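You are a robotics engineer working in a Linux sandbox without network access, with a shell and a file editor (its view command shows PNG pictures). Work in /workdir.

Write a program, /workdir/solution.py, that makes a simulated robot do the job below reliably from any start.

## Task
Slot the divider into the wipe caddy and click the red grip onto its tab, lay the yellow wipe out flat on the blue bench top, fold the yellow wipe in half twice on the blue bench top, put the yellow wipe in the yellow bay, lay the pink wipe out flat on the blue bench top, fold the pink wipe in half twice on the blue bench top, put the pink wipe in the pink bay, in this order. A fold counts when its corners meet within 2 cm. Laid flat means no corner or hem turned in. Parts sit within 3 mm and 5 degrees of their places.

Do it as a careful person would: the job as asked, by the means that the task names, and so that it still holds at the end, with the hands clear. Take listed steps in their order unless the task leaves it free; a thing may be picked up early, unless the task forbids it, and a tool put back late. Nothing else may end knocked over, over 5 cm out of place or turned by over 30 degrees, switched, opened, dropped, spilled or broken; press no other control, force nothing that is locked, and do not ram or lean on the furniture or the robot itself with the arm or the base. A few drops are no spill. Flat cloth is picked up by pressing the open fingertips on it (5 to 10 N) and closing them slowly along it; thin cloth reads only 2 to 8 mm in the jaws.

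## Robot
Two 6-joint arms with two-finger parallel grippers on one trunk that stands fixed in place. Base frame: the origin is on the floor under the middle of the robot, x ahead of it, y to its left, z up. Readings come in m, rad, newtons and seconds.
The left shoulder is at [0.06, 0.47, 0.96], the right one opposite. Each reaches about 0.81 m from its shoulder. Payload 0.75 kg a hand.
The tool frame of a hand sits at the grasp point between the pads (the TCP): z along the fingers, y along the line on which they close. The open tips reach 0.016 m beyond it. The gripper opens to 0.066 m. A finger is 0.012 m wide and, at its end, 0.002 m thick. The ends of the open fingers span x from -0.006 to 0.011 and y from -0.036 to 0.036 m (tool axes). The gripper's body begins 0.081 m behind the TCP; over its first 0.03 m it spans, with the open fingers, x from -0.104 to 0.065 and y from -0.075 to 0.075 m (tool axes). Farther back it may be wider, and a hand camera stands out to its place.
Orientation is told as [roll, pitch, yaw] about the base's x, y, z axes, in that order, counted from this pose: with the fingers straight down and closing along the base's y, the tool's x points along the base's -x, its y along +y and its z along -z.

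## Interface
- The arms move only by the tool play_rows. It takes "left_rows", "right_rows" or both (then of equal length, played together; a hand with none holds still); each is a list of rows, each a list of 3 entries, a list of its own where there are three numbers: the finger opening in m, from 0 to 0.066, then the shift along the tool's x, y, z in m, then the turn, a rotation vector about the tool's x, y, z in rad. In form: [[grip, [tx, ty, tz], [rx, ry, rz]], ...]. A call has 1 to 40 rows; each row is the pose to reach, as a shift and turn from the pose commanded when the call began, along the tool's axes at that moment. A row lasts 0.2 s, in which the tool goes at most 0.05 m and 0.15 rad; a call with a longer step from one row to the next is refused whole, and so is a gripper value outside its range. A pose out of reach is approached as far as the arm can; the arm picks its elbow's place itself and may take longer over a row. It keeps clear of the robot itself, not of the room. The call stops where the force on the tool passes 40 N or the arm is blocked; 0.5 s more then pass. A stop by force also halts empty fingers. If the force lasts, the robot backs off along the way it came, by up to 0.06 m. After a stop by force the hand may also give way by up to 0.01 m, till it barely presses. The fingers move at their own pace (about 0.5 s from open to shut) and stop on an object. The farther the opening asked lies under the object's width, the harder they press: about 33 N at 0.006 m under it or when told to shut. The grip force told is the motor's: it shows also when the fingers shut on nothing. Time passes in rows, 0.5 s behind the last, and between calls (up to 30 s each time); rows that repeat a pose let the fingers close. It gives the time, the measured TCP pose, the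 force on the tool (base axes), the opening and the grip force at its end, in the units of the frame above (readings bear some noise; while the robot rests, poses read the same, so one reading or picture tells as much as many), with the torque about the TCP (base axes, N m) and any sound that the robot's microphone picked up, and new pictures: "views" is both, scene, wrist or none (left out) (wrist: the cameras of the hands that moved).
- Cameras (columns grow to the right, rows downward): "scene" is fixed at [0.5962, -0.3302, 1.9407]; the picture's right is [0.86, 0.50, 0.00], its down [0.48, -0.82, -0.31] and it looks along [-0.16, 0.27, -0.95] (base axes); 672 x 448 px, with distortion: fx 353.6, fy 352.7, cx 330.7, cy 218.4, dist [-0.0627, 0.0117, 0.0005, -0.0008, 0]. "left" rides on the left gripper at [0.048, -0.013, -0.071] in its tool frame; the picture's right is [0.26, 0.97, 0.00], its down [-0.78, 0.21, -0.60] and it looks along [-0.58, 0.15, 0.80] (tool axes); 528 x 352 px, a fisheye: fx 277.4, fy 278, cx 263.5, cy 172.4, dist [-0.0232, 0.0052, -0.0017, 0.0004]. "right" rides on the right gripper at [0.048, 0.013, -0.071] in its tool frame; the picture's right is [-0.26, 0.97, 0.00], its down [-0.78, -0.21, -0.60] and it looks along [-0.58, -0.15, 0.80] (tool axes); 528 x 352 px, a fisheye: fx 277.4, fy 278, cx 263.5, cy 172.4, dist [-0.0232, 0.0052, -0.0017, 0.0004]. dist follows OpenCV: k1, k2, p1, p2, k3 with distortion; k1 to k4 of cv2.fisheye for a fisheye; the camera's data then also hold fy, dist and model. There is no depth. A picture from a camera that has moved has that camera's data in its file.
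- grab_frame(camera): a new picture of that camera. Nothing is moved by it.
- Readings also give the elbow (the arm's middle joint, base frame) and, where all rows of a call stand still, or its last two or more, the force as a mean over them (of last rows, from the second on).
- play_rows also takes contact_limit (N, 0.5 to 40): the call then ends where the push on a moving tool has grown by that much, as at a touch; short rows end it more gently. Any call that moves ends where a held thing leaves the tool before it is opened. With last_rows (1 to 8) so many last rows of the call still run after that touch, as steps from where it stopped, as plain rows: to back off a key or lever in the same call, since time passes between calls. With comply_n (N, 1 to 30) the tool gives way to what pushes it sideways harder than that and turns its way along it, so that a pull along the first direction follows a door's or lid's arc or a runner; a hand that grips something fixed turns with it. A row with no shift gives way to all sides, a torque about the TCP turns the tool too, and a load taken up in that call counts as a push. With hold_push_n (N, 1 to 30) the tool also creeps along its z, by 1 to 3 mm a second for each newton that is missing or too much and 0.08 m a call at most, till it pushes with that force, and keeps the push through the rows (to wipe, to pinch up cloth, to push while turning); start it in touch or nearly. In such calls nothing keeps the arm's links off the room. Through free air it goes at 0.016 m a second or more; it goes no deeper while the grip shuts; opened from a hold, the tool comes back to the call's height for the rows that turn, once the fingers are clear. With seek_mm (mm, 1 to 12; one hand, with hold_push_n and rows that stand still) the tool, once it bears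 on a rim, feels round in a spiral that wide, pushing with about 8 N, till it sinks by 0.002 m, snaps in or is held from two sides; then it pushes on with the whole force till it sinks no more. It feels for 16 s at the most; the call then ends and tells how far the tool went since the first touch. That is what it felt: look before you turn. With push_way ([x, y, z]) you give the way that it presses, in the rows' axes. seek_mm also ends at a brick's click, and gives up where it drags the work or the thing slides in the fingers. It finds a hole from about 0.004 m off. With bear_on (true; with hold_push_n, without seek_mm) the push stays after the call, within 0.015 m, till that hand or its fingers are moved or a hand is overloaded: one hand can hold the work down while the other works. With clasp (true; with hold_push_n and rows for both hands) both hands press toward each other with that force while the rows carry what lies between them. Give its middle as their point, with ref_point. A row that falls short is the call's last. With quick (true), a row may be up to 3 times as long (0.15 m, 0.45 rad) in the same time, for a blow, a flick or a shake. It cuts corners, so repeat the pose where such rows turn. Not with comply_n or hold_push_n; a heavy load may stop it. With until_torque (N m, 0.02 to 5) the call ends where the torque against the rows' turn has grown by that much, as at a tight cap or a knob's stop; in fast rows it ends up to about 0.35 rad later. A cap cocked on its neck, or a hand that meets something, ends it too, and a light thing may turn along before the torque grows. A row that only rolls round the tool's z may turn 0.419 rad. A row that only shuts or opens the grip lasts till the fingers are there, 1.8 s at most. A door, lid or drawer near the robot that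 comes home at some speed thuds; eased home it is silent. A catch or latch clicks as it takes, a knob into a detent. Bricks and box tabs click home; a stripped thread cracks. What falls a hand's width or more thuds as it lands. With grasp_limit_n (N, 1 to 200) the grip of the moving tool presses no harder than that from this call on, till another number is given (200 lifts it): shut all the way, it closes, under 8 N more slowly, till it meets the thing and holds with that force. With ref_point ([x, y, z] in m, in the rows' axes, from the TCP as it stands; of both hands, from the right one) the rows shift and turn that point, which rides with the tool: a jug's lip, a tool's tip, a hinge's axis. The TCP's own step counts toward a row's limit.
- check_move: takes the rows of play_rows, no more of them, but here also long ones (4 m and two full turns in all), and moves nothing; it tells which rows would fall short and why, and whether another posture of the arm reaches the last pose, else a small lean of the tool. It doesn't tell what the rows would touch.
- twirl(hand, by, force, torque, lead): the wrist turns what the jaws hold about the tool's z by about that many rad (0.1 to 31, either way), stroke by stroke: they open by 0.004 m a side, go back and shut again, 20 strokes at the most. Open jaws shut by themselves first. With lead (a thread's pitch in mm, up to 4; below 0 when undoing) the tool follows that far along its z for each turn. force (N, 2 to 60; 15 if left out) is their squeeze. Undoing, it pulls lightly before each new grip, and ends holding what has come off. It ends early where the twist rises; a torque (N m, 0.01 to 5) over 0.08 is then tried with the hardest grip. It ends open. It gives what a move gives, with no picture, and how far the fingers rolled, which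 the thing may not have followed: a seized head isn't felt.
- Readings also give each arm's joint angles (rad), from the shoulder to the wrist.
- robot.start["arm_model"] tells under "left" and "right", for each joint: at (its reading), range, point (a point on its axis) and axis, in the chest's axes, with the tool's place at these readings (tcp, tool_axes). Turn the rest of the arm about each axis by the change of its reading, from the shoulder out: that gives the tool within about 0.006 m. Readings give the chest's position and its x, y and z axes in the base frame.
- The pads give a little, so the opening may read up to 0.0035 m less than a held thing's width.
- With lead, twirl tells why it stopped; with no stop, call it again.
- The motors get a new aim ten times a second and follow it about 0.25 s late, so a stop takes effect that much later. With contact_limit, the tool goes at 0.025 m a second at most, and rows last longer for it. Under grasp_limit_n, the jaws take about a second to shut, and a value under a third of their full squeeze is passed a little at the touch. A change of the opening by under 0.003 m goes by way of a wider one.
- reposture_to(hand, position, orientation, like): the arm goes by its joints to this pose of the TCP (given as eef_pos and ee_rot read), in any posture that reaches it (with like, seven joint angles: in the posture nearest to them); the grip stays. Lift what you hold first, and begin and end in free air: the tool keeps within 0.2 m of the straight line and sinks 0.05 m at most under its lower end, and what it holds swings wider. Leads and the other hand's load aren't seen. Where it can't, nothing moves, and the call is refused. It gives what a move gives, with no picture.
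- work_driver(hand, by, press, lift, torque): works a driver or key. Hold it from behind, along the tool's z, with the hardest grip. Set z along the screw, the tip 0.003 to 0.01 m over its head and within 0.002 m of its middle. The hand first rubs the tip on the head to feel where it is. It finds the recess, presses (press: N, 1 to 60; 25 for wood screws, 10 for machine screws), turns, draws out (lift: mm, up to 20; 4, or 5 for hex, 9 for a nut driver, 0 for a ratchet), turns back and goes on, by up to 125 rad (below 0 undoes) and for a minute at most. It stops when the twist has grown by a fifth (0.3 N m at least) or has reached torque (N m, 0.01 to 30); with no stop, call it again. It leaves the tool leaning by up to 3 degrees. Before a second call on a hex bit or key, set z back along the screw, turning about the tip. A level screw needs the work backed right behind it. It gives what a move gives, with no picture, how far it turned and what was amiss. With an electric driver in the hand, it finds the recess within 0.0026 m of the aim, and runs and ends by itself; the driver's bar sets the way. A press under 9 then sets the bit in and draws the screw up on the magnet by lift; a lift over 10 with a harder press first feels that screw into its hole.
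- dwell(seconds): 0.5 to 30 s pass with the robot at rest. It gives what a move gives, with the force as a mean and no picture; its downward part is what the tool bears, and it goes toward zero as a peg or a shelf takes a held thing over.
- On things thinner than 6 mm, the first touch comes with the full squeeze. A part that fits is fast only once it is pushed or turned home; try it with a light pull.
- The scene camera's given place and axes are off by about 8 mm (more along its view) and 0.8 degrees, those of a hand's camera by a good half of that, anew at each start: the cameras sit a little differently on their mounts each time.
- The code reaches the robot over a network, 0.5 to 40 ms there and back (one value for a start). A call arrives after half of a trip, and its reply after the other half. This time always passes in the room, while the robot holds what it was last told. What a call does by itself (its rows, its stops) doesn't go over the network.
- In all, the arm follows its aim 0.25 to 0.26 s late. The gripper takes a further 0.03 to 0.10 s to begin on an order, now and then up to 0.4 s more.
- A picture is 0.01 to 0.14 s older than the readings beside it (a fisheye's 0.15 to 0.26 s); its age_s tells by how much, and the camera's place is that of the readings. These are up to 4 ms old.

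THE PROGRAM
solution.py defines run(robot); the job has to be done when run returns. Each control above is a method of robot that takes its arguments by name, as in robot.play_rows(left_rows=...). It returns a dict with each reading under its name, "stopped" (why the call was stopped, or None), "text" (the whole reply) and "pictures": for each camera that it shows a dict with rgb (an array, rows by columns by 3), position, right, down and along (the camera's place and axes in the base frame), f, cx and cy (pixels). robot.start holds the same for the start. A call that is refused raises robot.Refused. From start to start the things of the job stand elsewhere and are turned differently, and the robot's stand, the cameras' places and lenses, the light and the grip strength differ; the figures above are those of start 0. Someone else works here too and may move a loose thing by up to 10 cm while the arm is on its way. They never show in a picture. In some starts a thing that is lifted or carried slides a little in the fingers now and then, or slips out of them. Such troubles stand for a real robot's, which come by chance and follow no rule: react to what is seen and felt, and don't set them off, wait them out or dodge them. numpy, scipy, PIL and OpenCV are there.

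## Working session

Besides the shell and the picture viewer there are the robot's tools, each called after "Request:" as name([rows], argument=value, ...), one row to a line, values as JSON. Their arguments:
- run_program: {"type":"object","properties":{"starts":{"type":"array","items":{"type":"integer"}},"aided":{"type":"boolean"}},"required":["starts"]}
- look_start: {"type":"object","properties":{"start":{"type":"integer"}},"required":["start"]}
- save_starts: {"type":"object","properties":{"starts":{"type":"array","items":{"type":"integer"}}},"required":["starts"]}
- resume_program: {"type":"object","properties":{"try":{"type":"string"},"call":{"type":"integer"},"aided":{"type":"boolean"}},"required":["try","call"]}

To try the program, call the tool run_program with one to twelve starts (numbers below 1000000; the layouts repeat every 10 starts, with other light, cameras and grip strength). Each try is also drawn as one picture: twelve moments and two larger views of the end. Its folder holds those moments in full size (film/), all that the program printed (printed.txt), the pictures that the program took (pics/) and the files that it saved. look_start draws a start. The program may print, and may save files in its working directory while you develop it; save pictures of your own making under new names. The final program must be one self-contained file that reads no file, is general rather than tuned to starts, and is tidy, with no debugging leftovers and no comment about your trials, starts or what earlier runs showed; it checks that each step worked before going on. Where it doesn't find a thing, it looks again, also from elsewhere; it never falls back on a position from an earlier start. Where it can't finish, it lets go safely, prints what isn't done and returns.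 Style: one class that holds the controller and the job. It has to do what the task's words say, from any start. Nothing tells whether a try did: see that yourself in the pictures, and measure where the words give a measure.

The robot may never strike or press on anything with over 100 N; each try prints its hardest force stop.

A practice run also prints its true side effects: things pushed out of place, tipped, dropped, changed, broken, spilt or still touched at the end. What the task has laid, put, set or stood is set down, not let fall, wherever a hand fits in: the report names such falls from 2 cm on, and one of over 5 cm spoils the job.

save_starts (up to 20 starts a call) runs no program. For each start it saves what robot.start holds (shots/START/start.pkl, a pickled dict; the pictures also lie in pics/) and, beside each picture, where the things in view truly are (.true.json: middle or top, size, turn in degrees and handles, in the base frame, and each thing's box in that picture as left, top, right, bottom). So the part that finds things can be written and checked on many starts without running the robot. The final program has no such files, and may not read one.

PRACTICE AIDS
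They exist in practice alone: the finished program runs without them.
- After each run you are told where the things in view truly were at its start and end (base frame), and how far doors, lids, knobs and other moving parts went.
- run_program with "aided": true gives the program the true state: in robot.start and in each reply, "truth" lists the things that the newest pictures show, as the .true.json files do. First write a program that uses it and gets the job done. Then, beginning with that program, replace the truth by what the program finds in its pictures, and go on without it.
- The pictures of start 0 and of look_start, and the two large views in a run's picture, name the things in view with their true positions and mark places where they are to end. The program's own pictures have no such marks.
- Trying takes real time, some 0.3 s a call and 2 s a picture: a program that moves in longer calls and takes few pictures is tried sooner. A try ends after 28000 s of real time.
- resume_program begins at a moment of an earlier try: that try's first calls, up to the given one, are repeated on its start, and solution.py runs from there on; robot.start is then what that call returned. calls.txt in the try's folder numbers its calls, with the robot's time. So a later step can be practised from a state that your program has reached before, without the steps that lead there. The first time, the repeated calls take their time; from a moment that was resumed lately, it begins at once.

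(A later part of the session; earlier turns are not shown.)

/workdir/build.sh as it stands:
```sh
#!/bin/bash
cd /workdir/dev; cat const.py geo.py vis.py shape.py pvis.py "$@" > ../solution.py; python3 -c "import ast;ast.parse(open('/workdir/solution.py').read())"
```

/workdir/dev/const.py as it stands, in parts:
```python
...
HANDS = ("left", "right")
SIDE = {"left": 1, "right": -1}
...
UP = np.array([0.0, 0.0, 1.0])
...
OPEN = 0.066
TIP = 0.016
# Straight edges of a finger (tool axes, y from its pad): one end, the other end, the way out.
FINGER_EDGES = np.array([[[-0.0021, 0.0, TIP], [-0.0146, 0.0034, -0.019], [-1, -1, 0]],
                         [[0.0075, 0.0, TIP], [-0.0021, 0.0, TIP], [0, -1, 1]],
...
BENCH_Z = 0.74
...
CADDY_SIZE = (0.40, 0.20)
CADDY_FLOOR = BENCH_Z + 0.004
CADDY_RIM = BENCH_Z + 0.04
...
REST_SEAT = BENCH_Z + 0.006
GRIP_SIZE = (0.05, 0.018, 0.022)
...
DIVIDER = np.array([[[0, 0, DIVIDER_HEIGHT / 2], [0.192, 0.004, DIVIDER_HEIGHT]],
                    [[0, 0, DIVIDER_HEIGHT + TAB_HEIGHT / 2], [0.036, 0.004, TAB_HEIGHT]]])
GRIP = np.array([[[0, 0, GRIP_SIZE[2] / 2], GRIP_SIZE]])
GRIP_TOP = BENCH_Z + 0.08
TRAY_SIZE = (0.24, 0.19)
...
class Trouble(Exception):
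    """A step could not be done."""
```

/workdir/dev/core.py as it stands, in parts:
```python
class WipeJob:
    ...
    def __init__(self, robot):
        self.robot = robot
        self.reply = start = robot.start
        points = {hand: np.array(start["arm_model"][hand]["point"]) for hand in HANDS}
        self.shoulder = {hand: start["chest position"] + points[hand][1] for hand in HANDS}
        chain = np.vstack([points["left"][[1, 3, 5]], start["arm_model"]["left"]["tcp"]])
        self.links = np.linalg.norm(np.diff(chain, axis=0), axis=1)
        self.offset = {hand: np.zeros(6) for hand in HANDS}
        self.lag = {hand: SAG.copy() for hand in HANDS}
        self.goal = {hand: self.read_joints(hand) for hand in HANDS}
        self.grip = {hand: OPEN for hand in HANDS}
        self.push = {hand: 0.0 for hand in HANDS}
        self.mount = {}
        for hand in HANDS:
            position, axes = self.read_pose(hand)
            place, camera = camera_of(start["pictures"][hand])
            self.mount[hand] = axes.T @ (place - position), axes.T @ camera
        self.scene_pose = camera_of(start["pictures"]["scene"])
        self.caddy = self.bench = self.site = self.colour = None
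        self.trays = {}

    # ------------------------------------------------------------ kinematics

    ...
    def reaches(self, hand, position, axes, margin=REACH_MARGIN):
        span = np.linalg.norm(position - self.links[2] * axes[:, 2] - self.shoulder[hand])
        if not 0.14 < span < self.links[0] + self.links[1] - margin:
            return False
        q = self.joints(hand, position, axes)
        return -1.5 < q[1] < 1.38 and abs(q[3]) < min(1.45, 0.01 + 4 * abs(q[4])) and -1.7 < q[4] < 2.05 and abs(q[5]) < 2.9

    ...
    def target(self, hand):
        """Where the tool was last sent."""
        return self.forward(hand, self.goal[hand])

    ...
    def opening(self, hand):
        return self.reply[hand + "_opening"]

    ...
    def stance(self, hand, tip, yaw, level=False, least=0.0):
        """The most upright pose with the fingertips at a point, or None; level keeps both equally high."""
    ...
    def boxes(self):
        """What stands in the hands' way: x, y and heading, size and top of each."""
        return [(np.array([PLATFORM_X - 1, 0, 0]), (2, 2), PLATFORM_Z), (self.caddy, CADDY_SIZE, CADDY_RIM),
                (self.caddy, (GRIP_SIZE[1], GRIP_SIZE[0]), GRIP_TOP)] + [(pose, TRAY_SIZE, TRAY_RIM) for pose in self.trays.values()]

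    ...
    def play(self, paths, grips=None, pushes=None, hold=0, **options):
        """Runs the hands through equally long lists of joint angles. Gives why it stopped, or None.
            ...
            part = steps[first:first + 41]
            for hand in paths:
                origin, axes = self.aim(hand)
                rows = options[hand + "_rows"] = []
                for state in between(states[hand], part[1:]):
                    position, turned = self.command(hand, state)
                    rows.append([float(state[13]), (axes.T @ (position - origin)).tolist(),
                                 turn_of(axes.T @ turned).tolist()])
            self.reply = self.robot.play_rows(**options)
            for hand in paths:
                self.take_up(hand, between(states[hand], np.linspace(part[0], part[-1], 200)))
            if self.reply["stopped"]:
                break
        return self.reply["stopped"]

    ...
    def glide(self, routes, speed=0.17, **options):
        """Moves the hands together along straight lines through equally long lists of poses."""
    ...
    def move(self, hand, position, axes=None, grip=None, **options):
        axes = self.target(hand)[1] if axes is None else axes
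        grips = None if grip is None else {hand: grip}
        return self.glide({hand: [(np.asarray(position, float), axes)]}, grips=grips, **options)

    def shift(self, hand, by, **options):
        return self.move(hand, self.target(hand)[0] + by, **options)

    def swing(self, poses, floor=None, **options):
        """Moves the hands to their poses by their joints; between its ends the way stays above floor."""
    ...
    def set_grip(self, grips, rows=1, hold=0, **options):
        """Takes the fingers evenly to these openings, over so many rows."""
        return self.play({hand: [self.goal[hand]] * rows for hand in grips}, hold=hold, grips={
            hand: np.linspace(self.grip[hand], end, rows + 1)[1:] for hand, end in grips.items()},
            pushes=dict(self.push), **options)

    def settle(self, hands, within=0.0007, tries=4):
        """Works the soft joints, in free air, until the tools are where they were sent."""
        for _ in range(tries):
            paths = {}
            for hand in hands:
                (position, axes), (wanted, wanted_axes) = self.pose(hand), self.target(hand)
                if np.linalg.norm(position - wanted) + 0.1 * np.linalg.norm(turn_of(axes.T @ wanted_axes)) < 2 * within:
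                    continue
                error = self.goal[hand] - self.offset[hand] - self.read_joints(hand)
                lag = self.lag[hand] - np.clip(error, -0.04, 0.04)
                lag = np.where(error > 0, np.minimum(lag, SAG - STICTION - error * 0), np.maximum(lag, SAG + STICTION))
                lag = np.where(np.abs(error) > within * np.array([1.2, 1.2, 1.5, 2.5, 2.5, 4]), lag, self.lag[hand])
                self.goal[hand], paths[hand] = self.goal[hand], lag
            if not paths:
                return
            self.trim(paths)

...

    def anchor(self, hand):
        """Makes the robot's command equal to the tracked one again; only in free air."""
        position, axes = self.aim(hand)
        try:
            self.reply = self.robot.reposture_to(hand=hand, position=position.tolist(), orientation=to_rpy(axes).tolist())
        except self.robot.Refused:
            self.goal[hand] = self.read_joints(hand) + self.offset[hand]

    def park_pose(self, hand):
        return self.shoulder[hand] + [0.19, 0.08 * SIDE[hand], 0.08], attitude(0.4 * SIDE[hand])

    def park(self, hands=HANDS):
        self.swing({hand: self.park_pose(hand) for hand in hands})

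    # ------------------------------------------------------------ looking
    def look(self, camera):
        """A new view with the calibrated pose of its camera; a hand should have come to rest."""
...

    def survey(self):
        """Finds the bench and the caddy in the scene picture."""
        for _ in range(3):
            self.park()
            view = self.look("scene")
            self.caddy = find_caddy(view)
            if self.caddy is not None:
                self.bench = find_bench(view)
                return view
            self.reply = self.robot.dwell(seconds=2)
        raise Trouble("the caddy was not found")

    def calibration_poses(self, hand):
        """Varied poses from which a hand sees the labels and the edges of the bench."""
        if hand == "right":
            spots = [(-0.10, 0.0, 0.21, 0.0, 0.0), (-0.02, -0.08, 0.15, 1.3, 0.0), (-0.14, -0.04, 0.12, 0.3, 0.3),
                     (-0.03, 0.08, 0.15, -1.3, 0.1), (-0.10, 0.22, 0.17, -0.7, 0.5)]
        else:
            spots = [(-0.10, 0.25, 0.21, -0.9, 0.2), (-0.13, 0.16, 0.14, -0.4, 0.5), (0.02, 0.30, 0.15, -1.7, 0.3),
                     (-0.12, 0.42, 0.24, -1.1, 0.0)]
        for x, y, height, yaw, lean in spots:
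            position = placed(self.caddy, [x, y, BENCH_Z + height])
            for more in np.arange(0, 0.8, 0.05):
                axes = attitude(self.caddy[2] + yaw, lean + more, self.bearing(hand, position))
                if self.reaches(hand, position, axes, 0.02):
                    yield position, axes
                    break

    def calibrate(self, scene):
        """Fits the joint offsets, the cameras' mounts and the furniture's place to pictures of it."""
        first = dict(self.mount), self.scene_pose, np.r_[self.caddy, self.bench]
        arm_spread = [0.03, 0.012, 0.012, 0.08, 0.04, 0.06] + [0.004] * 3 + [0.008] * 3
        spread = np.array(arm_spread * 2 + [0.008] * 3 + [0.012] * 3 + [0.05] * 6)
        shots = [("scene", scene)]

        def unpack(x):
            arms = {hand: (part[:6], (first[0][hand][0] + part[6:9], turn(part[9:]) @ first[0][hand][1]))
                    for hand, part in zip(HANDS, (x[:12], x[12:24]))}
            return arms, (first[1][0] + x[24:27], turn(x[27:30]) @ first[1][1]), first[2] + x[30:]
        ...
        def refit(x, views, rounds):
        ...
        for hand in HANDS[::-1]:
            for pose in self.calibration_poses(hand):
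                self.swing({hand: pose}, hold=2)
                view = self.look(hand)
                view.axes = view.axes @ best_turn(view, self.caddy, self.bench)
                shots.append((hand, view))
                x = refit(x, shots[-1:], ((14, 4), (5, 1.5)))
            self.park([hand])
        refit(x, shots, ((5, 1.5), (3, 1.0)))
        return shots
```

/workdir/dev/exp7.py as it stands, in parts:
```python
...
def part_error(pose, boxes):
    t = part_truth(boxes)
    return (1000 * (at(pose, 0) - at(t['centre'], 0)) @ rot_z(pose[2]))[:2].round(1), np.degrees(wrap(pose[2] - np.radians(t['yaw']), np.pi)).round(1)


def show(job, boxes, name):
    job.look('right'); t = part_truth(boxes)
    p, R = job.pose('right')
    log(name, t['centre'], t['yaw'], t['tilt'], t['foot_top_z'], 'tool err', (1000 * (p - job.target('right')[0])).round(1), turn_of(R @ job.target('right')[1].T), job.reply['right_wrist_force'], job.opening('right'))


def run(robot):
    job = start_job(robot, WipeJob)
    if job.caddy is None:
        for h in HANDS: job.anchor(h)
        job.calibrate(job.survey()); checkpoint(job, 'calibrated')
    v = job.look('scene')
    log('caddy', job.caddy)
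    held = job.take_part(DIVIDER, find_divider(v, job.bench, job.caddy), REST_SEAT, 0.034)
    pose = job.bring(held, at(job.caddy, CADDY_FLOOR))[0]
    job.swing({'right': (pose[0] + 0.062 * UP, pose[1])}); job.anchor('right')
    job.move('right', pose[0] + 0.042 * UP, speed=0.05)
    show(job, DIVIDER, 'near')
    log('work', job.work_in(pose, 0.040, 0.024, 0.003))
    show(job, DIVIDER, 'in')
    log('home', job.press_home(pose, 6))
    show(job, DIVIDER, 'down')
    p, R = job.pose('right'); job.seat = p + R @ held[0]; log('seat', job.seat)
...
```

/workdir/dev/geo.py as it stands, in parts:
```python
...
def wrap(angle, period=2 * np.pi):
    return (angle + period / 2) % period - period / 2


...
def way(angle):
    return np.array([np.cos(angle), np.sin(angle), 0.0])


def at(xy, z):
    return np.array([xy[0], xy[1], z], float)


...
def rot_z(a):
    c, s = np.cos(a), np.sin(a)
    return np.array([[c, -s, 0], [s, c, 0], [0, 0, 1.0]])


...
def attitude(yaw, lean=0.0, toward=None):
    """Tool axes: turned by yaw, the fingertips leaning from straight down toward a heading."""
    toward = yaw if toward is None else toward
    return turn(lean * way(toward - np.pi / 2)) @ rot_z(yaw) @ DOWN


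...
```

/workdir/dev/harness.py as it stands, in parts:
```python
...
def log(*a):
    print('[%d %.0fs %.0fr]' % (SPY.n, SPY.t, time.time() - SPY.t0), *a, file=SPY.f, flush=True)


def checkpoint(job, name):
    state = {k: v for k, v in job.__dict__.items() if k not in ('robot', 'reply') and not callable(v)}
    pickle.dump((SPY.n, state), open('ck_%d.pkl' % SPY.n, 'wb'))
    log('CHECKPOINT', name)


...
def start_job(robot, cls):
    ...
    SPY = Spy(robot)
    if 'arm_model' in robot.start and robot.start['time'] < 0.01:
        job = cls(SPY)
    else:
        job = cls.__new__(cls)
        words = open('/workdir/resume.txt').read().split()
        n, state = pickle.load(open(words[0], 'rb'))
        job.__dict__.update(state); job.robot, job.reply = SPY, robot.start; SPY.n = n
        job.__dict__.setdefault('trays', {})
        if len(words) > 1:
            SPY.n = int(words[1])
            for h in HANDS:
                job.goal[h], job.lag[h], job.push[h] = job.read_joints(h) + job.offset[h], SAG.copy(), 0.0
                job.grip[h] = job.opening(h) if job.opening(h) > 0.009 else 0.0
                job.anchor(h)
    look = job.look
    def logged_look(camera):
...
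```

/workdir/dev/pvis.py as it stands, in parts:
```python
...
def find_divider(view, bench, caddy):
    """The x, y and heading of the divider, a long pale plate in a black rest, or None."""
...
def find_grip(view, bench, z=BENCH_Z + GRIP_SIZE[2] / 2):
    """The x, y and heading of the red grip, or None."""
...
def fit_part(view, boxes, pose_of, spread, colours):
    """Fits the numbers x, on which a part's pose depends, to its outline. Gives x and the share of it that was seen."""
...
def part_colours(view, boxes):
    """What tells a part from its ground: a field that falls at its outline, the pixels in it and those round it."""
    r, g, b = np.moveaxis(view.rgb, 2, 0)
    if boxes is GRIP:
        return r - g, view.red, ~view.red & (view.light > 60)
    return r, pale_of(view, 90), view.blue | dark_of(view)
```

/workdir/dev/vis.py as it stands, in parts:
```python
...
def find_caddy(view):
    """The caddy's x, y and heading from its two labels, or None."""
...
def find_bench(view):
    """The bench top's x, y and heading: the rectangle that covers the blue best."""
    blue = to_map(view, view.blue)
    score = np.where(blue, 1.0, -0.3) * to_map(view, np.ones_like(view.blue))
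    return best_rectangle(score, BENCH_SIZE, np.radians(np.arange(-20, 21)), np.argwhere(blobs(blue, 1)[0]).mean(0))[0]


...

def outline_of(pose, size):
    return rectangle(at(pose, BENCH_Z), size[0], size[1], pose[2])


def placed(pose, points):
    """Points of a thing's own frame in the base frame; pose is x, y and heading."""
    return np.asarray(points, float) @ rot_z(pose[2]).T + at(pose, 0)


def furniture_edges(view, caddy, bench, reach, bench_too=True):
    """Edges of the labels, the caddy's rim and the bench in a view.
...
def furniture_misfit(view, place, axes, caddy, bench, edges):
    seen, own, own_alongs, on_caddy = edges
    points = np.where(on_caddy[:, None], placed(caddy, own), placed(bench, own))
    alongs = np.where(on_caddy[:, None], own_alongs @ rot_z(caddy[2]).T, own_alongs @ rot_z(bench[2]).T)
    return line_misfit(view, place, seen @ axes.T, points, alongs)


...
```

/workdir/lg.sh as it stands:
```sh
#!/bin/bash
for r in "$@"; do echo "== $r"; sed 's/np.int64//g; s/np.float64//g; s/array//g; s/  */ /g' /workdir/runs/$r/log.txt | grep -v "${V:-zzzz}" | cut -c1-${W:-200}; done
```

```bash
cd /workdir/dev; python3 - <<'E'
s=open('core.py').read()
a=s.index("    def settle("); b=s.index("    def anchor(")
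s=s[:a]+s[b:]
s=s.replace('''            self.reply = self.robot.play_rows(**options)
''','''            self.reply = self.robot.play_rows(**options)
            self.snapped |= "snap" in self.reply["text"]
''')
s=s.replace('''        self.trays = {}
''','''        self.trays = {}
        self.snapped = False
''')
a=s.index("    def survey("); b=s.index("    def calibration_poses(")
s=s[:a]+'''    def fit_caddy(self, view, caddy):
        """The caddy's pose fitted to its edges in a view, or None where too few of them are seen."""
        for reach, scale in ((9, 3), (4, 1)):
            edges = furniture_edges(view, caddy, self.bench, reach, bench_too=False)
            if len(edges[0]) < 25:
                return None
            fit = least_squares(lambda pose: furniture_misfit(view, view.place, view.axes, pose, self.bench, edges),
                                caddy, x_scale=[1, 1, 5], loss="cauchy", f_scale=scale, max_nfev=12)
            caddy = fit.x
        log('fit_caddy', len(edges[0]), np.sum(np.abs(fit.fun) < 1), (1000 * (caddy - self.caddy)).round(1))
        return caddy if np.sum(np.abs(fit.fun) < 1) > max(20, 0.5 * len(fit.fun)) else None

    def overview(self):
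        """A scene picture with both arms out of the way, in which the caddy is found."""
        for attempt in range(4):
            self.park(aside=0.05 * attempt)
            view = self.look("scene")
            caddy = find_caddy(view)
            if caddy is not None:
                return view, caddy
        raise Trouble("the caddy was not found")

    def survey(self):
        """Takes an overview and notes the caddy's place if it has been moved."""
        view, caddy = self.overview()
        fitted = self.fit_caddy(view, caddy)
        caddy = caddy if fitted is None else fitted
        if apart(caddy, self.caddy) > 0.003:
            self.caddy = caddy
        return view

'''+s[b:]
s=s.replace('''    def park_pose(self, hand):
        return self.shoulder[hand] + [0.19, 0.08 * SIDE[hand], 0.08], attitude(0.4 * SIDE[hand])

    def park(self, hands=HANDS):
        self.swing({hand: self.park_pose(hand) for hand in hands})
''','''    def park(self, hands=HANDS, aside=0.0):
        """Takes the hands out of the scene camera's way."""
        poses = {hand: (self.shoulder[hand] + [0.19 - aside / 2, (0.08 + aside) * SIDE[hand], 0.08], attitude(0.4 * SIDE[hand]))
                 for hand in hands}
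        poses = {hand: pose for hand, pose in poses.items() if np.linalg.norm(pose[0] - self.target(hand)[0]) > 0.02}
        if poses:
            self.swing(poses)
''')
s=s.replace('''    def calibrate(self, scene):
        """Fits the joint offsets, the cameras' mounts and the furniture's place to pictures of it."""
''','''    def calibrate(self):
        """Fits the joint offsets, the cameras' mounts and the furniture's place to pictures of it.

        Gives whether the caddy has stood still meanwhile."""
        scene, self.caddy = self.overview()
        self.bench = find_bench(scene)
''')
s=s.replace('''        refit(x, shots, ((5, 1.5), (3, 1.0)))
        return shots
''','''        refit(x, shots, ((5, 1.5), (3, 1.0)))
        return apart(find_caddy(scene), self.overview()[1]) < 0.006
''')
open('core.py','w').write(s)
s=open('vis.py').read()
s=s.replace('''def outline_of(''','''def apart(pose, other):
    """How far the ends of a thing of the caddy's size lie apart in two poses."""
    return np.linalg.norm((pose - other)[:2]) + CADDY_SIZE[0] / 2 * abs(wrap(pose[2] - other[2]))


def outline_of(''')
open('vis.py','w').write(s)
s=open('const.py').read()
s=s.replace("GRIP_TOP = BENCH_Z + 0.08","GRIP_SEAT = CADDY_FLOOR + 0.052\nGRIP_TOP = GRIP_SEAT + GRIP_SIZE[2]")
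open('const.py','w').write(s)
s=open('harness.py').read()
s=s.replace("job.__dict__.setdefault('trays', {})","job.__dict__.setdefault('trays', {}); job.__dict__.setdefault('snapped', False)")
open('harness.py','w').write(s)
E
cat > parts.py <<'E'

    # ------------------------------------------------------------ the divider and its grip

    def sight_part(self, boxes, pose, seat, spread):
        """The x, y and heading of a standing part, fitted in the right hand's picture; or None."""
        def pose_of(x):
            return placed(pose, [x[0], x[1], seat]), rot_z(pose[2] + x[2])

        self.anchor("right")
        view = self.look("right")
        x, share = fit_part(view, boxes, pose_of, np.array(spread), part_colours(view, boxes))
        log('sight_part', (1000 * x).round(1), 'share %.2f' % share, 'truth err', part_error(np.r_[pose_of(x)[0][:2], pose[2] + x[2]], boxes))
        return np.r_[pose_of(x)[0][:2], pose[2] + x[2]] if share > 0.35 else None

    def over(self, point, yaw, level):
        """The right hand's pose with the fingertips at a point, turned by yaw or half a turn more."""
        bearing = self.bearing("right", point)
        pose = self.stance("right", point, bearing + wrap(yaw - bearing, np.pi), level)
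        if pose is None:
            raise Trouble("the right hand cannot reach")
        return pose

    def take_part(self, boxes, pose, seat, height):
        """Looks at a part from two sides, grips it and lifts it. Gives its pose in the tool's axes, or None."""
        top = seat + boxes[-1, 0, 2] + boxes[-1, 1, 2] / 2
        self.swing({"right": self.over(at(pose, top + 0.085), pose[2] + np.pi / 2, False)}, grips={"right": OPEN})
        first = self.sight_part(boxes, pose, seat, [0.02, 0.02, 0.2])
        if first is None:
            return None
        self.swing({"right": self.over(at(first, top + 0.02), first[2], True)})
        pose = self.sight_part(boxes, first, seat, [0.0007, 0.005, 0.05])
        if pose is None or np.linalg.norm((pose - first)[:2]) > 0.005:
            self.shift("right", 0.06 * UP)
            return None
        position, axes = self.over(at(pose, seat + height), pose[2], True)
        position, width = position - FINGER_MIDDLE * axes[:, 0], boxes[0, 1, 1]
        self.glide({"right": [(position + 0.03 * UP, axes), (position, axes)]}, grips={"right": width + 0.02}, speed=0.06)
        self.set_grip({"right": 0.0}, rows=3, hold=1)
        position, axes = self.pose("right")
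        along = axes.T @ way(pose[2]) * np.sign(axes[:, 1] @ way(pose[2] + np.pi / 2)) * [1, 0, 1]
        held = (at(pose, seat) - position) @ axes * [1, 0, 1], np.column_stack([along, [0, 1, 0], np.cross(along, [0, 1, 0])])
        if self.grips_part(boxes):
            self.shift("right", (CADDY_RIM + 0.02 - seat) * UP, speed=0.08)
        log('taken', self.opening('right'))
        if self.grips_part(boxes):
            return held
        self.release_part(boxes)
        return None

    def grips_part(self, boxes):
        return -0.0033 < self.opening("right") - boxes[0, 1, 1] < 0.002

    def release_part(self, boxes):
        self.set_grip({"right": boxes[0, 1, 1] + 0.022})
        self.shift("right", 0.07 * UP)

    def bring(self, held, seat, height):
        """Takes a held part to a height over its seat in the caddy. Gives the tool's pose for the seat."""
        for _ in range(3):
            poses = [rot_z(self.caddy[2] + side * np.pi / 2) @ held[1].T for side in (1, -1)]
            poses = [(placed(self.caddy, seat) - axes @ held[0], axes) for axes in poses]
            poses = [pose for pose in poses if self.reaches("right", *pose, 0.006)]
            if not poses:
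                raise Trouble("the caddy is out of reach")
            position, axes = poses[0]
            self.move("right", at(self.target("right")[0], max(self.target("right")[0][2], position[2] + height)))
            self.swing({"right": (position + height * UP, axes)})
            self.anchor("right")
            seen = self.fit_caddy(self.look("right"), self.caddy)
            if seen is not None and apart(seen, self.caddy) < 0.007:
                break
            self.survey()
        return position, axes

    def work_in(self, pose, start, end, along, across):
        """Lowers what the right hand holds between two heights over its seat, rubbing it to and fro.

        Gives whether it has come down."""
        position, axes = pose
        self.move("right", position + start * UP, axes, speed=0.05)
        angles = np.arange(int(round((start - end) / 0.004)) * 4 + 1) * np.pi / 2
        sway = np.column_stack([across * np.sin(0.6 * angles), along * np.sin(angles), np.linspace(start, end, len(angles))])
        self.glide({"right": [(position + rot_z(self.caddy[2]) @ step, axes) for step in [*sway, end * UP]]}, speed=0.04, hold=1)
        log('worked', (self.pose("right")[0][2] - position[2] - end).round(4))
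        return self.pose("right")[0][2] < position[2] + end + 0.004

    def press_home(self, pose, force):
        """Presses what the right hand holds onto its seat. Gives how far above it the hand stays."""
        self.move("right", *pose, speed=0.04)
        self.play({"right": [self.goal["right"]] * 3}, pushes={"right": force * np.arange(1, 4) / 3}, hold=1)
        height = self.pose("right")[0][2] - pose[0][2]
        self.play({"right": [self.goal["right"]]})
        log('home', height)
        return height

    def slot_divider(self):
        """Takes the divider from its rest and works it down into the caddy's slots."""
        for _ in range(TRIES):
            pose = find_divider(self.survey(), self.bench, self.caddy)
            held = None if pose is None else self.take_part(DIVIDER, pose, REST_SEAT, 0.034)
            if held is not None:
                break
        else:
            raise Trouble("the divider could not be picked up")
        for attempt in range(TRIES):
            pose = self.bring(held, CADDY_FLOOR * UP, 0.06)
            show(self, DIVIDER, 'above')
            if not self.grips_part(DIVIDER):
                raise Trouble("the divider has slipped out of the fingers")
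            if self.work_in(pose, 0.042, 0.022, 0.003 + 0.001 * attempt, 0.0015 * attempt) and self.press_home(pose, 6) < 0.009:
                position, axes = self.pose("right")
                self.tab = (position + axes @ held[0] - at(self.caddy, 0)) @ rot_z(self.caddy[2])
                self.release_part(DIVIDER)
                return
        raise Trouble("the divider does not go into its slots")

    def click_grip(self):
        """Takes the red grip and presses it onto the divider's tab until it snaps."""
        for attempt in range(2 * TRIES):
            pose = find_grip(self.survey(), self.bench)
            held = None if pose is None else self.take_part(GRIP, pose, BENCH_Z, 0.006)
            for retry in range(0 if held is None else TRIES):
                pose = self.bring(held, at(self.tab, GRIP_SEAT), 0.035)
                show(self, GRIP, 'above')
                if not self.grips_part(GRIP):
                    break
                self.snapped = False
                if self.work_in(pose, 0.018, 0.006, 0.0015 + 0.001 * retry, 0.001 + 0.001 * retry):
                    self.press_home(pose, 12 + 6 * retry)
                if self.snapped:
                    self.release_part(GRIP)
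                    return
            if self.grips_part(GRIP):
                break
        raise Trouble("the red grip has not clicked onto the tab")
E
python3 - <<'E'
s=open('const.py').read()
s=s.replace("TIP = 0.016\n","TIP = 0.016\nFINGER_MIDDLE = 0.0027\n").replace('UP = np','TRIES = 4\nUP = np',1)
open('const.py','w').write(s)
s=open('exp7.py').read()
a=s.index("def run(robot)")
open('expp.py','w').write(s[:a]+'''def begin(job):
    if job.caddy is None:
        for h in HANDS: job.anchor(h)
        log('steady', job.calibrate()); checkpoint(job, 'calibrated')
''')
open('exp7.py','w').write('''

def run(robot):
    job = start_job(robot, WipeJob)
    begin(job)
    job.slot_divider(); job.park(); checkpoint(job, 'divider')
    job.click_grip(); job.park(); job.look('scene'); checkpoint(job, 'fitted')
    log('END', [(t['centre'], t['yaw'], t['tilt']) for t in map(part_truth, (DIVIDER, GRIP))])
''')
E
cd ..; ./build.sh core.py cloth.py parts.py harness.py expb.py expp.py exp7.py
```

```text
(no output)
```

Request:
run_program(starts=[1,4,5,6,7,8,12,13], aided=true)

```text
start 1: the program ran to its end; ended at 131 s after 72 calls; force stops 0; side effects: none; picture: runs/030_start1/film.png
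truly, at the start (base frame, m): divider middle [0.543, -0.45, 0.779], turned 6.0 degrees; red grip middle [0.417, -0.503, 0.751], turned -1.0 degrees; yellow wipe middle [0.339, 0.402, 0.763], its own corners [[0.313, 0.513, 0.745], [0.333, 0.418, 0.745], [0.443, 0.306, 0.77], [0.256, 0.418, 0.745]], 28% lying open; blue bench top top [0.51, 0.05, 0.74], turned -90.0 degrees; yellow bay top [0.355, -0.25, 0.744], turned -90.0 degrees; pink wipe middle [0.567, 0.41, 0.758], its own corners [[0.59, 0.487, 0.741], [0.525, 0.414, 0.741], [0.534, 0.272, 0.744], [0.682, 0.458, 0.741]], 32% lying open; pink bay top [0.555, -0.25, 0.744], turned -90.0 degrees; wipe caddy middle [0.455, -0.25, 0.76], turned -90.0 degrees; white wash tray middle [0.343, 0.409, 0.752], turned -81.0 degrees; black wash tray middle [0.498, 0.059, 0.752], turned -142.0 degrees
truly, at the end (base frame, m): divider middle [0.456, -0.25, 0.777], turned 90.0 degrees; red grip middle [0.456, -0.25, 0.807], turned 90.0 degrees; yellow wipe middle [0.339, 0.402, 0.763], its own corners [[0.313, 0.513, 0.745], [0.333, 0.418, 0.745], [0.443, 0.306, 0.77], [0.256, 0.418, 0.745]], 28% lying open; blue bench top top [0.51, 0.05, 0.74], turned -90.0 degrees; yellow bay top [0.355, -0.25, 0.744], turned -90.0 degrees; pink wipe middle [0.567, 0.41, 0.758], its own corners [[0.59, 0.487, 0.741], [0.525, 0.414, 0.741], [0.534, 0.272, 0.744], [0.682, 0.458, 0.741]], 32% lying open; pink bay top [0.555, -0.25, 0.744], turned -90.0 degrees; white wash tray middle [0.343, 0.409, 0.752], turned -81.0 degrees; divider rest middle [0.542, -0.451, 0.752], turned 6.0 degrees

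start 4: the program ran to its end; ended at 141 s after 80 calls; force stops 0; side effects: none; picture: runs/030_start4/film.png
truly, at the start (base frame, m): divider middle [0.583, -0.476, 0.779], turned 24.0 degrees; red grip middle [0.46, -0.543, 0.751], turned 81.0 degrees; yellow wipe middle [0.291, 0.361, 0.766], its own corners [[0.277, 0.479, 0.746], [0.281, 0.367, 0.745], [0.388, 0.265, 0.748], [0.232, 0.394, 0.745]], 19% lying open; blue bench top top [0.46, 0.0, 0.74], turned -90.0 degrees; yellow bay top [0.305, -0.3, 0.744], turned -90.0 degrees; pink wipe middle [0.518, 0.361, 0.763], its own corners [[0.546, 0.45, 0.747], [0.479, 0.368, 0.745], [0.459, 0.247, 0.767], [0.62, 0.361, 0.752]], 26% lying open; pink bay top [0.505, -0.3, 0.744], turned -90.0 degrees; wipe caddy middle [0.405, -0.3, 0.76], turned -90.0 degrees; black wash tray middle [0.54, 0.304, 0.752], turned -78.0 degrees; white wash tray middle [0.296, 0.408, 0.752], turned -92.0 degrees; divider rest middle [0.583, -0.476, 0.752], turned 24.0 degrees
truly, at the end (base frame, m): divider middle [0.405, -0.3, 0.777], turned 90.0 degrees; red grip middle [0.405, -0.3, 0.807], turned -90.0 degrees; yellow wipe middle [0.291, 0.361, 0.766], its own corners [[0.277, 0.479, 0.746], [0.281, 0.367, 0.745], [0.388, 0.265, 0.748], [0.232, 0.394, 0.745]], 19% lying open; blue bench top top [0.46, 0.0, 0.74], turned -90.0 degrees; yellow bay top [0.306, -0.3, 0.744], turned -90.0 degrees; pink wipe middle [0.518, 0.361, 0.763], its own corners [[0.546, 0.45, 0.747], [0.479, 0.368, 0.745], [0.459, 0.247, 0.767], [0.62, 0.361, 0.752]], 26% lying open; pink bay top [0.506, -0.3, 0.744], turned -90.0 degrees; white wash tray middle [0.296, 0.408, 0.752], turned -92.0 degrees; wipe caddy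 middle [0.406, -0.3, 0.76], turned -90.0 degrees; divider rest middle [0.583, -0.476, 0.752], turned 24.0 degrees

start 5: the program ran to its end; ended at 148 s after 88 calls; force stops 0; side effects: none; picture: runs/030_start5/film.png
truly, at the start (base frame, m): divider middle [0.63, -0.44, 0.779], turned 34.0 degrees; red grip middle [0.361, -0.435, 0.751], turned 133.0 degrees; yellow wipe middle [0.391, 0.406, 0.762], its own corners [[0.371, 0.518, 0.746], [0.389, 0.42, 0.745], [0.492, 0.326, 0.758], [0.316, 0.428, 0.752]], 20% lying open; blue bench top top [0.56, 0.05, 0.74], turned -90.0 degrees; yellow bay top [0.405, -0.25, 0.744], turned -90.0 degrees; pink wipe middle [0.609, 0.416, 0.765], its own corners [[0.639, 0.484, 0.742], [0.581, 0.417, 0.741], [0.596, 0.285, 0.742], [0.723, 0.435, 0.743]], 25% lying open; pink bay top [0.605, -0.25, 0.744], turned -90.0 degrees; white wash tray middle [0.404, 0.373, 0.752], turned -93.0 degrees; black wash tray middle [0.715, 0.304, 0.752], turned -81.0 degrees
truly, at the end (base frame, m): divider middle [0.505, -0.25, 0.777], turned 90.0 degrees; red grip middle [0.505, -0.25, 0.807], turned -90.0 degrees; yellow wipe middle [0.391, 0.406, 0.762], its own corners [[0.371, 0.518, 0.746], [0.389, 0.42, 0.745], [0.492, 0.326, 0.758], [0.316, 0.428, 0.752]], 20% lying open; blue bench top top [0.56, 0.05, 0.74], turned -90.0 degrees; yellow bay top [0.405, -0.25, 0.744], turned -90.0 degrees; pink wipe middle [0.609, 0.416, 0.765], its own corners [[0.639, 0.484, 0.742], [0.581, 0.417, 0.741], [0.596, 0.285, 0.742], [0.723, 0.435, 0.743]], 25% lying open; pink bay top [0.605, -0.25, 0.744], turned -90.0 degrees; white wash tray middle [0.404, 0.373, 0.752], turned -93.0 degrees

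start 6: the program ran to its end; ended at 130 s after 72 calls; force stops 0; side effects: none; picture: runs/030_start6/film.png
truly, at the start (base frame, m): divider middle [0.428, -0.441, 0.779], turned -30.0 degrees; red grip middle [0.26, -0.413, 0.751], turned -92.0 degrees; yellow wipe middle [0.336, 0.403, 0.764], its own corners [[0.323, 0.524, 0.745], [0.344, 0.419, 0.745], [0.432, 0.318, 0.746], [0.263, 0.423, 0.755]], 25% lying open; blue bench top top [0.51, 0.05, 0.74], turned -90.0 degrees; yellow bay top [0.355, -0.25, 0.744], turned -90.0 degrees; pink wipe middle [0.574, 0.422, 0.766], its own corners [[0.593, 0.491, 0.741], [0.552, 0.42, 0.745], [0.512, 0.312, 0.745], [0.688, 0.445, 0.741]], 27% lying open; pink bay top [0.555, -0.25, 0.744], turned -90.0 degrees; wipe caddy middle [0.455, -0.25, 0.76], turned -90.0 degrees; black wash tray middle [0.58, 0.304, 0.752], turned -91.0 degrees; white wash tray middle [0.351, 0.427, 0.752], turned -88.0 degrees
truly, at the end (base frame, m): divider middle [0.456, -0.25, 0.777], turned 90.0 degrees; red grip middle [0.456, -0.25, 0.807], turned -90.0 degrees; yellow wipe middle [0.336, 0.403, 0.764], its own corners [[0.323, 0.524, 0.745], [0.344, 0.419, 0.745], [0.432, 0.318, 0.746], [0.263, 0.423, 0.755]], 25% lying open; blue bench top top [0.51, 0.05, 0.74], turned -90.0 degrees; yellow bay top [0.355, -0.25, 0.744], turned -90.0 degrees; pink wipe middle [0.574, 0.422, 0.766], its own corners [[0.593, 0.491, 0.741], [0.552, 0.42, 0.745], [0.512, 0.312, 0.745], [0.688, 0.445, 0.741]], 27% lying open; pink bay top [0.555, -0.25, 0.744], turned -90.0 degrees; white wash tray middle [0.351, 0.427, 0.752], turned -88.0 degrees; divider rest middle [0.428, -0.441, 0.752], turned -30.0 degrees

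start 7: the program ran to its end; ended at 128 s after 72 calls; force stops 0; side effects: none; picture: runs/030_start7/film.png
truly, at the start (base frame, m): divider middle [0.628, -0.429, 0.779], turned 9.0 degrees; red grip middle [0.444, -0.522, 0.751], turned 74.0 degrees; yellow wipe middle [0.341, 0.409, 0.764], its own corners [[0.316, 0.518, 0.745], [0.33, 0.421, 0.745], [0.439, 0.32, 0.774], [0.283, 0.446, 0.745]], 21% lying open; blue bench top top [0.51, 0.05, 0.74], turned -90.0 degrees; yellow bay top [0.355, -0.25, 0.744], turned -90.0 degrees; pink wipe middle [0.558, 0.413, 0.764], its own corners [[0.588, 0.489, 0.741], [0.534, 0.406, 0.741], [0.537, 0.286, 0.741], [0.667, 0.435, 0.759]], 24% lying open; pink bay top [0.555, -0.25, 0.744], turned -90.0 degrees; white wash tray middle [0.35, 0.426, 0.752], turned -85.0 degrees; black wash tray middle [0.67, 0.303, 0.752], turned -83.0 degrees
truly, at the end (base frame, m): divider middle [0.455, -0.249, 0.777], turned 90.0 degrees; red grip middle [0.455, -0.249, 0.807], turned 90.0 degrees; yellow wipe middle [0.341, 0.409, 0.764], its own corners [[0.316, 0.518, 0.745], [0.33, 0.421, 0.745], [0.439, 0.32, 0.774], [0.283, 0.446, 0.745]], 21% lying open; blue bench top top [0.51, 0.05, 0.74], turned -90.0 degrees; yellow bay top [0.355, -0.25, 0.744], turned -90.0 degrees; pink wipe middle [0.558, 0.413, 0.764], its own corners [[0.588, 0.489, 0.741], [0.534, 0.406, 0.741], [0.537, 0.286, 0.741], [0.667, 0.435, 0.759]], 24% lying open; pink bay top [0.555, -0.25, 0.744], turned -90.0 degrees; white wash tray middle [0.35, 0.426, 0.752], turned -85.0 degrees

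start 8: the program ran to its end; ended at 130 s after 72 calls; force stops 0; side effects: none; picture: runs/030_start8/film.png
truly, at the start (base frame, m): divider middle [0.674, -0.324, 0.779], turned -20.0 degrees; red grip middle [0.362, -0.406, 0.751], turned -18.0 degrees; yellow wipe middle [0.387, 0.505, 0.762], its own corners [[0.373, 0.626, 0.745], [0.381, 0.518, 0.745], [0.481, 0.39, 0.743], [0.325, 0.536, 0.745]], 27% lying open; blue bench top top [0.56, 0.15, 0.74], turned -90.0 degrees; yellow bay top [0.405, -0.15, 0.744], turned -90.0 degrees; pink wipe middle [0.625, 0.506, 0.765], its own corners [[0.65, 0.594, 0.741], [0.575, 0.525, 0.746], [0.552, 0.425, 0.745], [0.667, 0.499, 0.745]], 24% lying open; pink bay top [0.605, -0.15, 0.744], turned -90.0 degrees; white wash tray middle [0.4, 0.545, 0.752], turned -90.0 degrees; black wash tray middle [0.637, 0.432, 0.752], turned -96.0 degrees
truly, at the end (base frame, m): divider middle [0.505, -0.15, 0.777], turned 90.0 degrees; red grip middle [0.506, -0.15, 0.807], turned 90.0 degrees; yellow wipe middle [0.387, 0.505, 0.762], its own corners [[0.373, 0.626, 0.745], [0.381, 0.518, 0.745], [0.481, 0.39, 0.743], [0.325, 0.536, 0.745]], 27% lying open; blue bench top top [0.56, 0.15, 0.74], turned -90.0 degrees; yellow bay top [0.405, -0.15, 0.744], turned -90.0 degrees; pink wipe middle [0.625, 0.506, 0.765], its own corners [[0.65, 0.594, 0.741], [0.575, 0.525, 0.746], [0.552, 0.425, 0.745], [0.667, 0.499, 0.745]], 24% lying open; pink bay top [0.605, -0.15, 0.744], turned -90.0 degrees; white wash tray middle [0.4, 0.545, 0.752], turned -90.0 degrees

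start 12: the program ran to its end; ended at 142 s after 81 calls; force stops 0; side effects: none; picture: runs/030_start12/film.png
truly, at the start (base frame, m): divider middle [0.445, -0.375, 0.779], turned -23.0 degrees; red grip middle [0.424, -0.472, 0.751], turned 1.0 degrees; yellow wipe middle [0.394, 0.458, 0.766], its own corners [[0.377, 0.579, 0.747], [0.381, 0.465, 0.745], [0.498, 0.38, 0.771], [0.34, 0.498, 0.751]], 19% lying open; blue bench top top [0.56, 0.1, 0.74], turned -90.0 degrees; yellow bay top [0.405, -0.2, 0.744], turned -90.0 degrees; pink wipe middle [0.617, 0.46, 0.758], its own corners [[0.64, 0.537, 0.741], [0.575, 0.464, 0.741], [0.584, 0.321, 0.744], [0.733, 0.508, 0.741]], 32% lying open; pink bay top [0.605, -0.2, 0.744], turned -90.0 degrees; black wash tray middle [0.465, 0.099, 0.752], turned -10.0 degrees; white wash tray middle [0.399, 0.481, 0.752], turned -102.0 degrees; divider rest middle [0.445, -0.375, 0.752], turned -23.0 degrees
truly, at the end (base frame, m): divider middle [0.505, -0.2, 0.777], turned 90.0 degrees; red grip middle [0.505, -0.2, 0.807], turned 90.0 degrees; yellow wipe middle [0.394, 0.458, 0.766], its own corners [[0.377, 0.579, 0.747], [0.381, 0.465, 0.745], [0.498, 0.38, 0.771], [0.34, 0.498, 0.751]], 19% lying open; blue bench top top [0.56, 0.1, 0.74], turned -90.0 degrees; yellow bay top [0.405, -0.2, 0.744], turned -90.0 degrees; pink wipe middle [0.617, 0.46, 0.758], its own corners [[0.64, 0.537, 0.741], [0.575, 0.464, 0.741], [0.584, 0.321, 0.744], [0.733, 0.508, 0.741]], 32% lying open; pink bay top [0.605, -0.2, 0.744], turned -90.0 degrees; white wash tray middle [0.399, 0.481, 0.752], turned -102.0 degrees; divider rest middle [0.443, -0.376, 0.752], turned -22.0 degrees

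start 13: the program ran to its end; ended at 126 s after 72 calls; force stops 0; side effects: none; picture: runs/030_start13/film.png
truly, at the start (base frame, m): divider middle [0.585, -0.442, 0.779], turned 3.0 degrees; red grip middle [0.467, -0.509, 0.751], turned -137.0 degrees; yellow wipe middle [0.337, 0.394, 0.761], its own corners [[0.308, 0.498, 0.745], [0.342, 0.421, 0.745], [0.436, 0.345, 0.774], [0.25, 0.382, 0.745]], 28% lying open; blue bench top top [0.51, 0.05, 0.74], turned -90.0 degrees; yellow bay top [0.355, -0.25, 0.744], turned -90.0 degrees; pink wipe middle [0.569, 0.414, 0.765], its own corners [[0.592, 0.491, 0.742], [0.534, 0.413, 0.741], [0.508, 0.288, 0.745], [0.679, 0.44, 0.755]], 29% lying open; pink bay top [0.555, -0.25, 0.744], turned -90.0 degrees; white wash tray middle [0.34, 0.378, 0.752], turned -99.0 degrees; black wash tray middle [0.593, 0.298, 0.752], turned -84.0 degrees; divider rest middle [0.585, -0.442, 0.752], turned 3.0 degrees
truly, at the end (base frame, m): divider middle [0.455, -0.25, 0.777], turned 90.0 degrees; red grip middle [0.455, -0.25, 0.807], turned -90.0 degrees; yellow wipe middle [0.337, 0.394, 0.761], its own corners [[0.308, 0.498, 0.745], [0.342, 0.421, 0.745], [0.436, 0.345, 0.774], [0.25, 0.382, 0.745]], 28% lying open; blue bench top top [0.51, 0.05, 0.74], turned -90.0 degrees; yellow bay top [0.355, -0.25, 0.744], turned -90.0 degrees; pink wipe middle [0.569, 0.414, 0.765], its own corners [[0.592, 0.491, 0.742], [0.534, 0.413, 0.741], [0.508, 0.288, 0.745], [0.679, 0.44, 0.755]], 29% lying open; pink bay top [0.555, -0.25, 0.744], turned -90.0 degrees; white wash tray middle [0.34, 0.378, 0.752], turned -99.0 degrees
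```

```bash
cd /workdir; W=110 V="CHECK\|taken\|sight_part.*share 0.[5-9]" ./lg.sh $(ls runs | grep ^030)
```

```text
== 030_start1
[25 59s 68r] steady True
[26 59s 68r] fit_caddy 149 148 [ 0.1 -0. -0.6]
[39 80s 89r] fit_caddy 108 107 [-0. 0.4 1.6]
[40 80s 90r] above [0.455, -0.251, 0.833] 90.0 0 [0.799, 0.866] tool err [ 0.3 -1. -4. ] [-0.0029 0.0031 -0.00
[42 86s 96r] worked -0.0001
[45 89s 100r] home 0.00021802807696691406
[49 96s 108r] fit_caddy 149 147 [ 0.1 0. -0.9]
[62 116s 130r] fit_caddy 106 101 [-0.5 0.5 2.8]
[63 116s 131r] above [0.456, -0.251, 0.842] 90.0 0 [0.831, 0.853] tool err [ 1. -1.3 -0.1] [-0.0005 0.001 -0.0
[65 121s 139r] worked -0.0008
[66 122s 140r] TEXT ['heard: snap']
[68 124s 143r] home 0.00020642193774189632
[72 131s 150r] END [([0.456, -0.25, 0.777], 90.0, 0), ([0.456, -0.25, 0.807], 90.0, 0)]
== 030_start12
[25 58s 68r] steady True
[26 58s 69r] fit_caddy 165 165 [ 0.1 0. -1.8]
[39 78s 88r] fit_caddy 101 96 [0.1 0.9 0.7]
[40 78s 90r] above [0.504, -0.2, 0.835] 90.0 0 [0.802, 0.868] tool err [-1.4 0.7 -1.9] [-0.0034 0.0004 0.0001]
[42 84s 96r] worked -0.0021
[45 88s 100r] home 9.88076131390736e-05
[49 94s 106r] fit_caddy 165 165 [ 0.1 0.1 -1.7]
[55 104s 116r] sight_part [0. 0. 0.] share 0.00 truth err (([-102.3, 13.6]), (-0.9))
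[58 108s 120r] fit_caddy 165 165 [ 0.1 0.1 -1.7]
[71 128s 141r] fit_caddy 98 96 [0.4 0.4 2.5]
[72 128s 142r] above [0.507, -0.198, 0.84] 90.0 0 [0.829, 0.851] tool err [ 1. 1.5 -1.7] [-0.0034 -0.0026 0.00
[74 132s 147r] worked -0.0009
[75 133s 148r] TEXT ['heard: snap']
[77 135s 152r] home 3.877497261273177e-05
[81 142s 158r] END [([0.505, -0.2, 0.777], 90.0, 0), ([0.505, -0.2, 0.807], 90.0, 0)]
== 030_start13
[25 59s 71r] steady True
[26 59s 72r] fit_caddy 165 164 [-0.5 -0.1 0.9]
[39 80s 92r] fit_caddy 99 99 [-0.5 0.8 3.6]
[40 80s 93r] above [0.454, -0.251, 0.833] 90.0 0 [0.8, 0.866] tool err [-2. -0.5 -4.3] [-0.0035 0.0038 0.0005]
[42 86s 101r] worked -0.0003
[45 89s 105r] home -0.0008556831353832006
[49 95s 111r] fit_caddy 165 164 [-0.5 -0.1 1.1]
[62 113s 132r] fit_caddy 97 93 [0.7 1.1 3.4]
[63 113s 133r] above [0.456, -0.25, 0.842] -90.0 1 [0.831, 0.853] tool err [ 1.1 0.4 -0.5] [-0.0003 -0.0005 0.
[65 117s 138r] worked 0.0007
[67 119s 141r] TEXT ['heard: snap']
[68 120s 142r] home -0.000750184264659004
[72 126s 148r] END [([0.455, -0.25, 0.777], 90.0, 0), ([0.455, -0.25, 0.807], -90.0, 0)]
== 030_start4
[25 60s 62r] steady True
[26 60s 63r] fit_caddy 165 164 [-0. 0. 0.8]
[39 79s 82r] fit_caddy 111 109 [0. 0.8 2.6]
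[40 79s 83r] above [0.407, -0.302, 0.837] 90.0 0 [0.804, 0.871] tool err [ 1.2 -0.8 0.3] [ 0.0031 -0.0042 -0.0
[42 85s 91r] worked 0.0001
[45 88s 96r] home -0.0006789476643043191
[49 94s 103r] fit_caddy 165 165 [0.6 0.1 1.1]
[63 120s 128r] fit_caddy 108 107 [0.7 1.2 3.1]
[64 120s 129r] above [0.408, -0.301, 0.843] -90.0 1 [0.832, 0.854] tool err [ 1.8 -0.9 0.5] [ 0.0045 -0.0018 -
[66 124s 134r] worked 0.0054
[70 127s 139r] fit_caddy 109 105 [0.4 0.9 3.1]
[71 127s 141r] above [0.407, -0.3, 0.842] -90.0 1 [0.83, 0.853] tool err [ 0.9 0.1 -0.5] [-0.0029 0.0008 0.001
[73 132s 147r] worked 0.0005
[75 134s 150r] TEXT ['heard: snap']
[76 134s 151r] home -0.0007446705044482638
[80 140s 160r] END [([0.405, -0.3, 0.777], 90.0, 0), ([0.405, -0.3, 0.807], -90.0, 0)]
== 030_start5
[25 59s 71r] steady True
[26 59s 72r] fit_caddy 165 164 [0.1 0. 0.6]
[39 78s 94r] fit_caddy 104 104 [-0.4 1. -1.3]
[40 78s 95r] above [0.504, -0.252, 0.831] 90.0 1 [0.798, 0.864] tool err [-0.8 -0.5 -6. ] [-0.0042 0.0108 0.00
[42 84s 102r] worked 0.0004
[45 88s 108r] home -0.0002999533898206952
[49 95s 117r] fit_caddy 165 165 [0.1 0.1 0.6]
[55 104s 127r] sight_part [0. 0. 0.] share 0.00 truth err (([-15.6, 53.3]), (0.5))
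[58 108s 131r] fit_caddy 163 163 [0.1 0.1 0.8]
[71 127s 154r] fit_caddy 106 106 [0.2 0.7 1.6]
[72 127s 155r] above [0.505, -0.25, 0.84] -90.0 0 [0.829, 0.851] tool err [ 0.9 -0.8 -1.9] [-0.0029 -0.0002 -0
[74 132s 160r] worked 0.0067
[78 134s 163r] fit_caddy 101 97 [0.2 0.7 0.7]
[79 134s 164r] above [0.504, -0.25, 0.837] -90.0 1 [0.826, 0.848] tool err [-0.6 -1.2 -4.9] [-0.0069 0.0048 0.
[81 139s 170r] worked -0.0041
[83 141s 173r] TEXT ['heard: snap']
[84 142s 174r] home -0.0006086003826568653
[88 148s 180r] END [([0.505, -0.25, 0.777], 90.0, 0), ([0.505, -0.25, 0.807], -90.0, 0)]
== 030_start6
[25 60s 67r] steady True
[26 60s 67r] fit_caddy 165 165 [ 0. 0.1 -0.6]
[39 83s 91r] fit_caddy 107 105 [-0.3 0.7 3.7]
[40 83s 92r] above [0.456, -0.248, 0.836] 90.0 0 [0.803, 0.87] tool err [0.5 1. 0.1] [0.0009 0.0005 0.0012] [-
[42 89s 97r] worked 0.0001
[45 92s 101r] home 0.0002842882756970422
[49 98s 108r] fit_caddy 165 165 [ 0.2 0.2 -0.7]
[62 117s 130r] fit_caddy 102 97 [-0.5 0.6 2.8]
[63 117s 131r] above [0.456, -0.249, 0.841] -90.0 1 [0.83, 0.852] tool err [ 0.6 1.2 -0.4] [-0.0019 0.0004 0.0
[65 121s 136r] worked -0.0005
[67 124s 141r] TEXT ['heard: snap']
[68 124s 143r] home -4.158525762743004e-06
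[72 130s 152r] END [([0.456, -0.25, 0.777], 90.0, 0), ([0.456, -0.25, 0.807], -90.0, 0)]
== 030_start7
[25 59s 74r] steady True
[26 59s 75r] fit_caddy 165 162 [ 0.1 0.1 -0.5]
[39 79s 95r] fit_caddy 110 104 [-0.6 1. 1.1]
[40 79s 96r] above [0.455, -0.25, 0.83] 90.0 1 [0.796, 0.864] tool err [-0.6 0.1 -3.7] [-0.0006 0.0027 -0.0004
[42 85s 102r] worked -0.0
[45 88s 106r] home 0.003033558769965139
[49 96s 114r] fit_caddy 165 165 [ 0.1 0.2 -1.9]
[62 113s 137r] fit_caddy 109 107 [-0.2 0.9 1. ]
[63 113s 138r] above [0.456, -0.249, 0.84] 90.0 1 [0.828, 0.851] tool err [-0.1 0.7 0.1] [ 0.0025 -0.001 0.001
[65 118s 146r] worked 0.0003
[66 119s 148r] TEXT ['heard: snap']
[68 121s 150r] home 0.0021941246221275357
[72 128s 157r] END [([0.455, -0.249, 0.777], 90.0, 0), ([0.455, -0.249, 0.807], 90.0, 0)]
== 030_start8
[25 58s 60r] steady True
[26 58s 61r] fit_caddy 198 198 [ 0.1 -0.1 -0.2]
[32 69s 71r] sight_part [-1.2 -1.6 -1.7] share 0.44 truth err (([-4.2, 2.3]), (0.7))
[39 79s 83r] fit_caddy 94 94 [-0.4 1.3 0.5]
[40 79s 84r] above [0.503, -0.151, 0.828] 90.0 1 [0.793, 0.862] tool err [-2.2 -0.5 -9.2] [-0.0131 0.0121 0.00
[42 86s 90r] worked -0.0024
[45 89s 94r] home -0.0003236352940496623
[49 95s 101r] fit_caddy 198 195 [ 0.1 -0. -1.1]
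[62 116s 120r] fit_caddy 94 92 [-0.1 0.9 1.7]
[63 116s 122r] above [0.505, -0.151, 0.84] 89.0 0 [0.829, 0.851] tool err [-0.7 -0.2 -2.7] [-0.0082 0.0043 -0.
[65 121s 126r] worked -0.0007
[67 123s 129r] TEXT ['heard: snap']
[68 124s 130r] home -0.0009223906792309444
[72 130s 136r] END [([0.505, -0.15, 0.777], 90.0, 0), ([0.506, -0.15, 0.807], 90.0, 0)]
```

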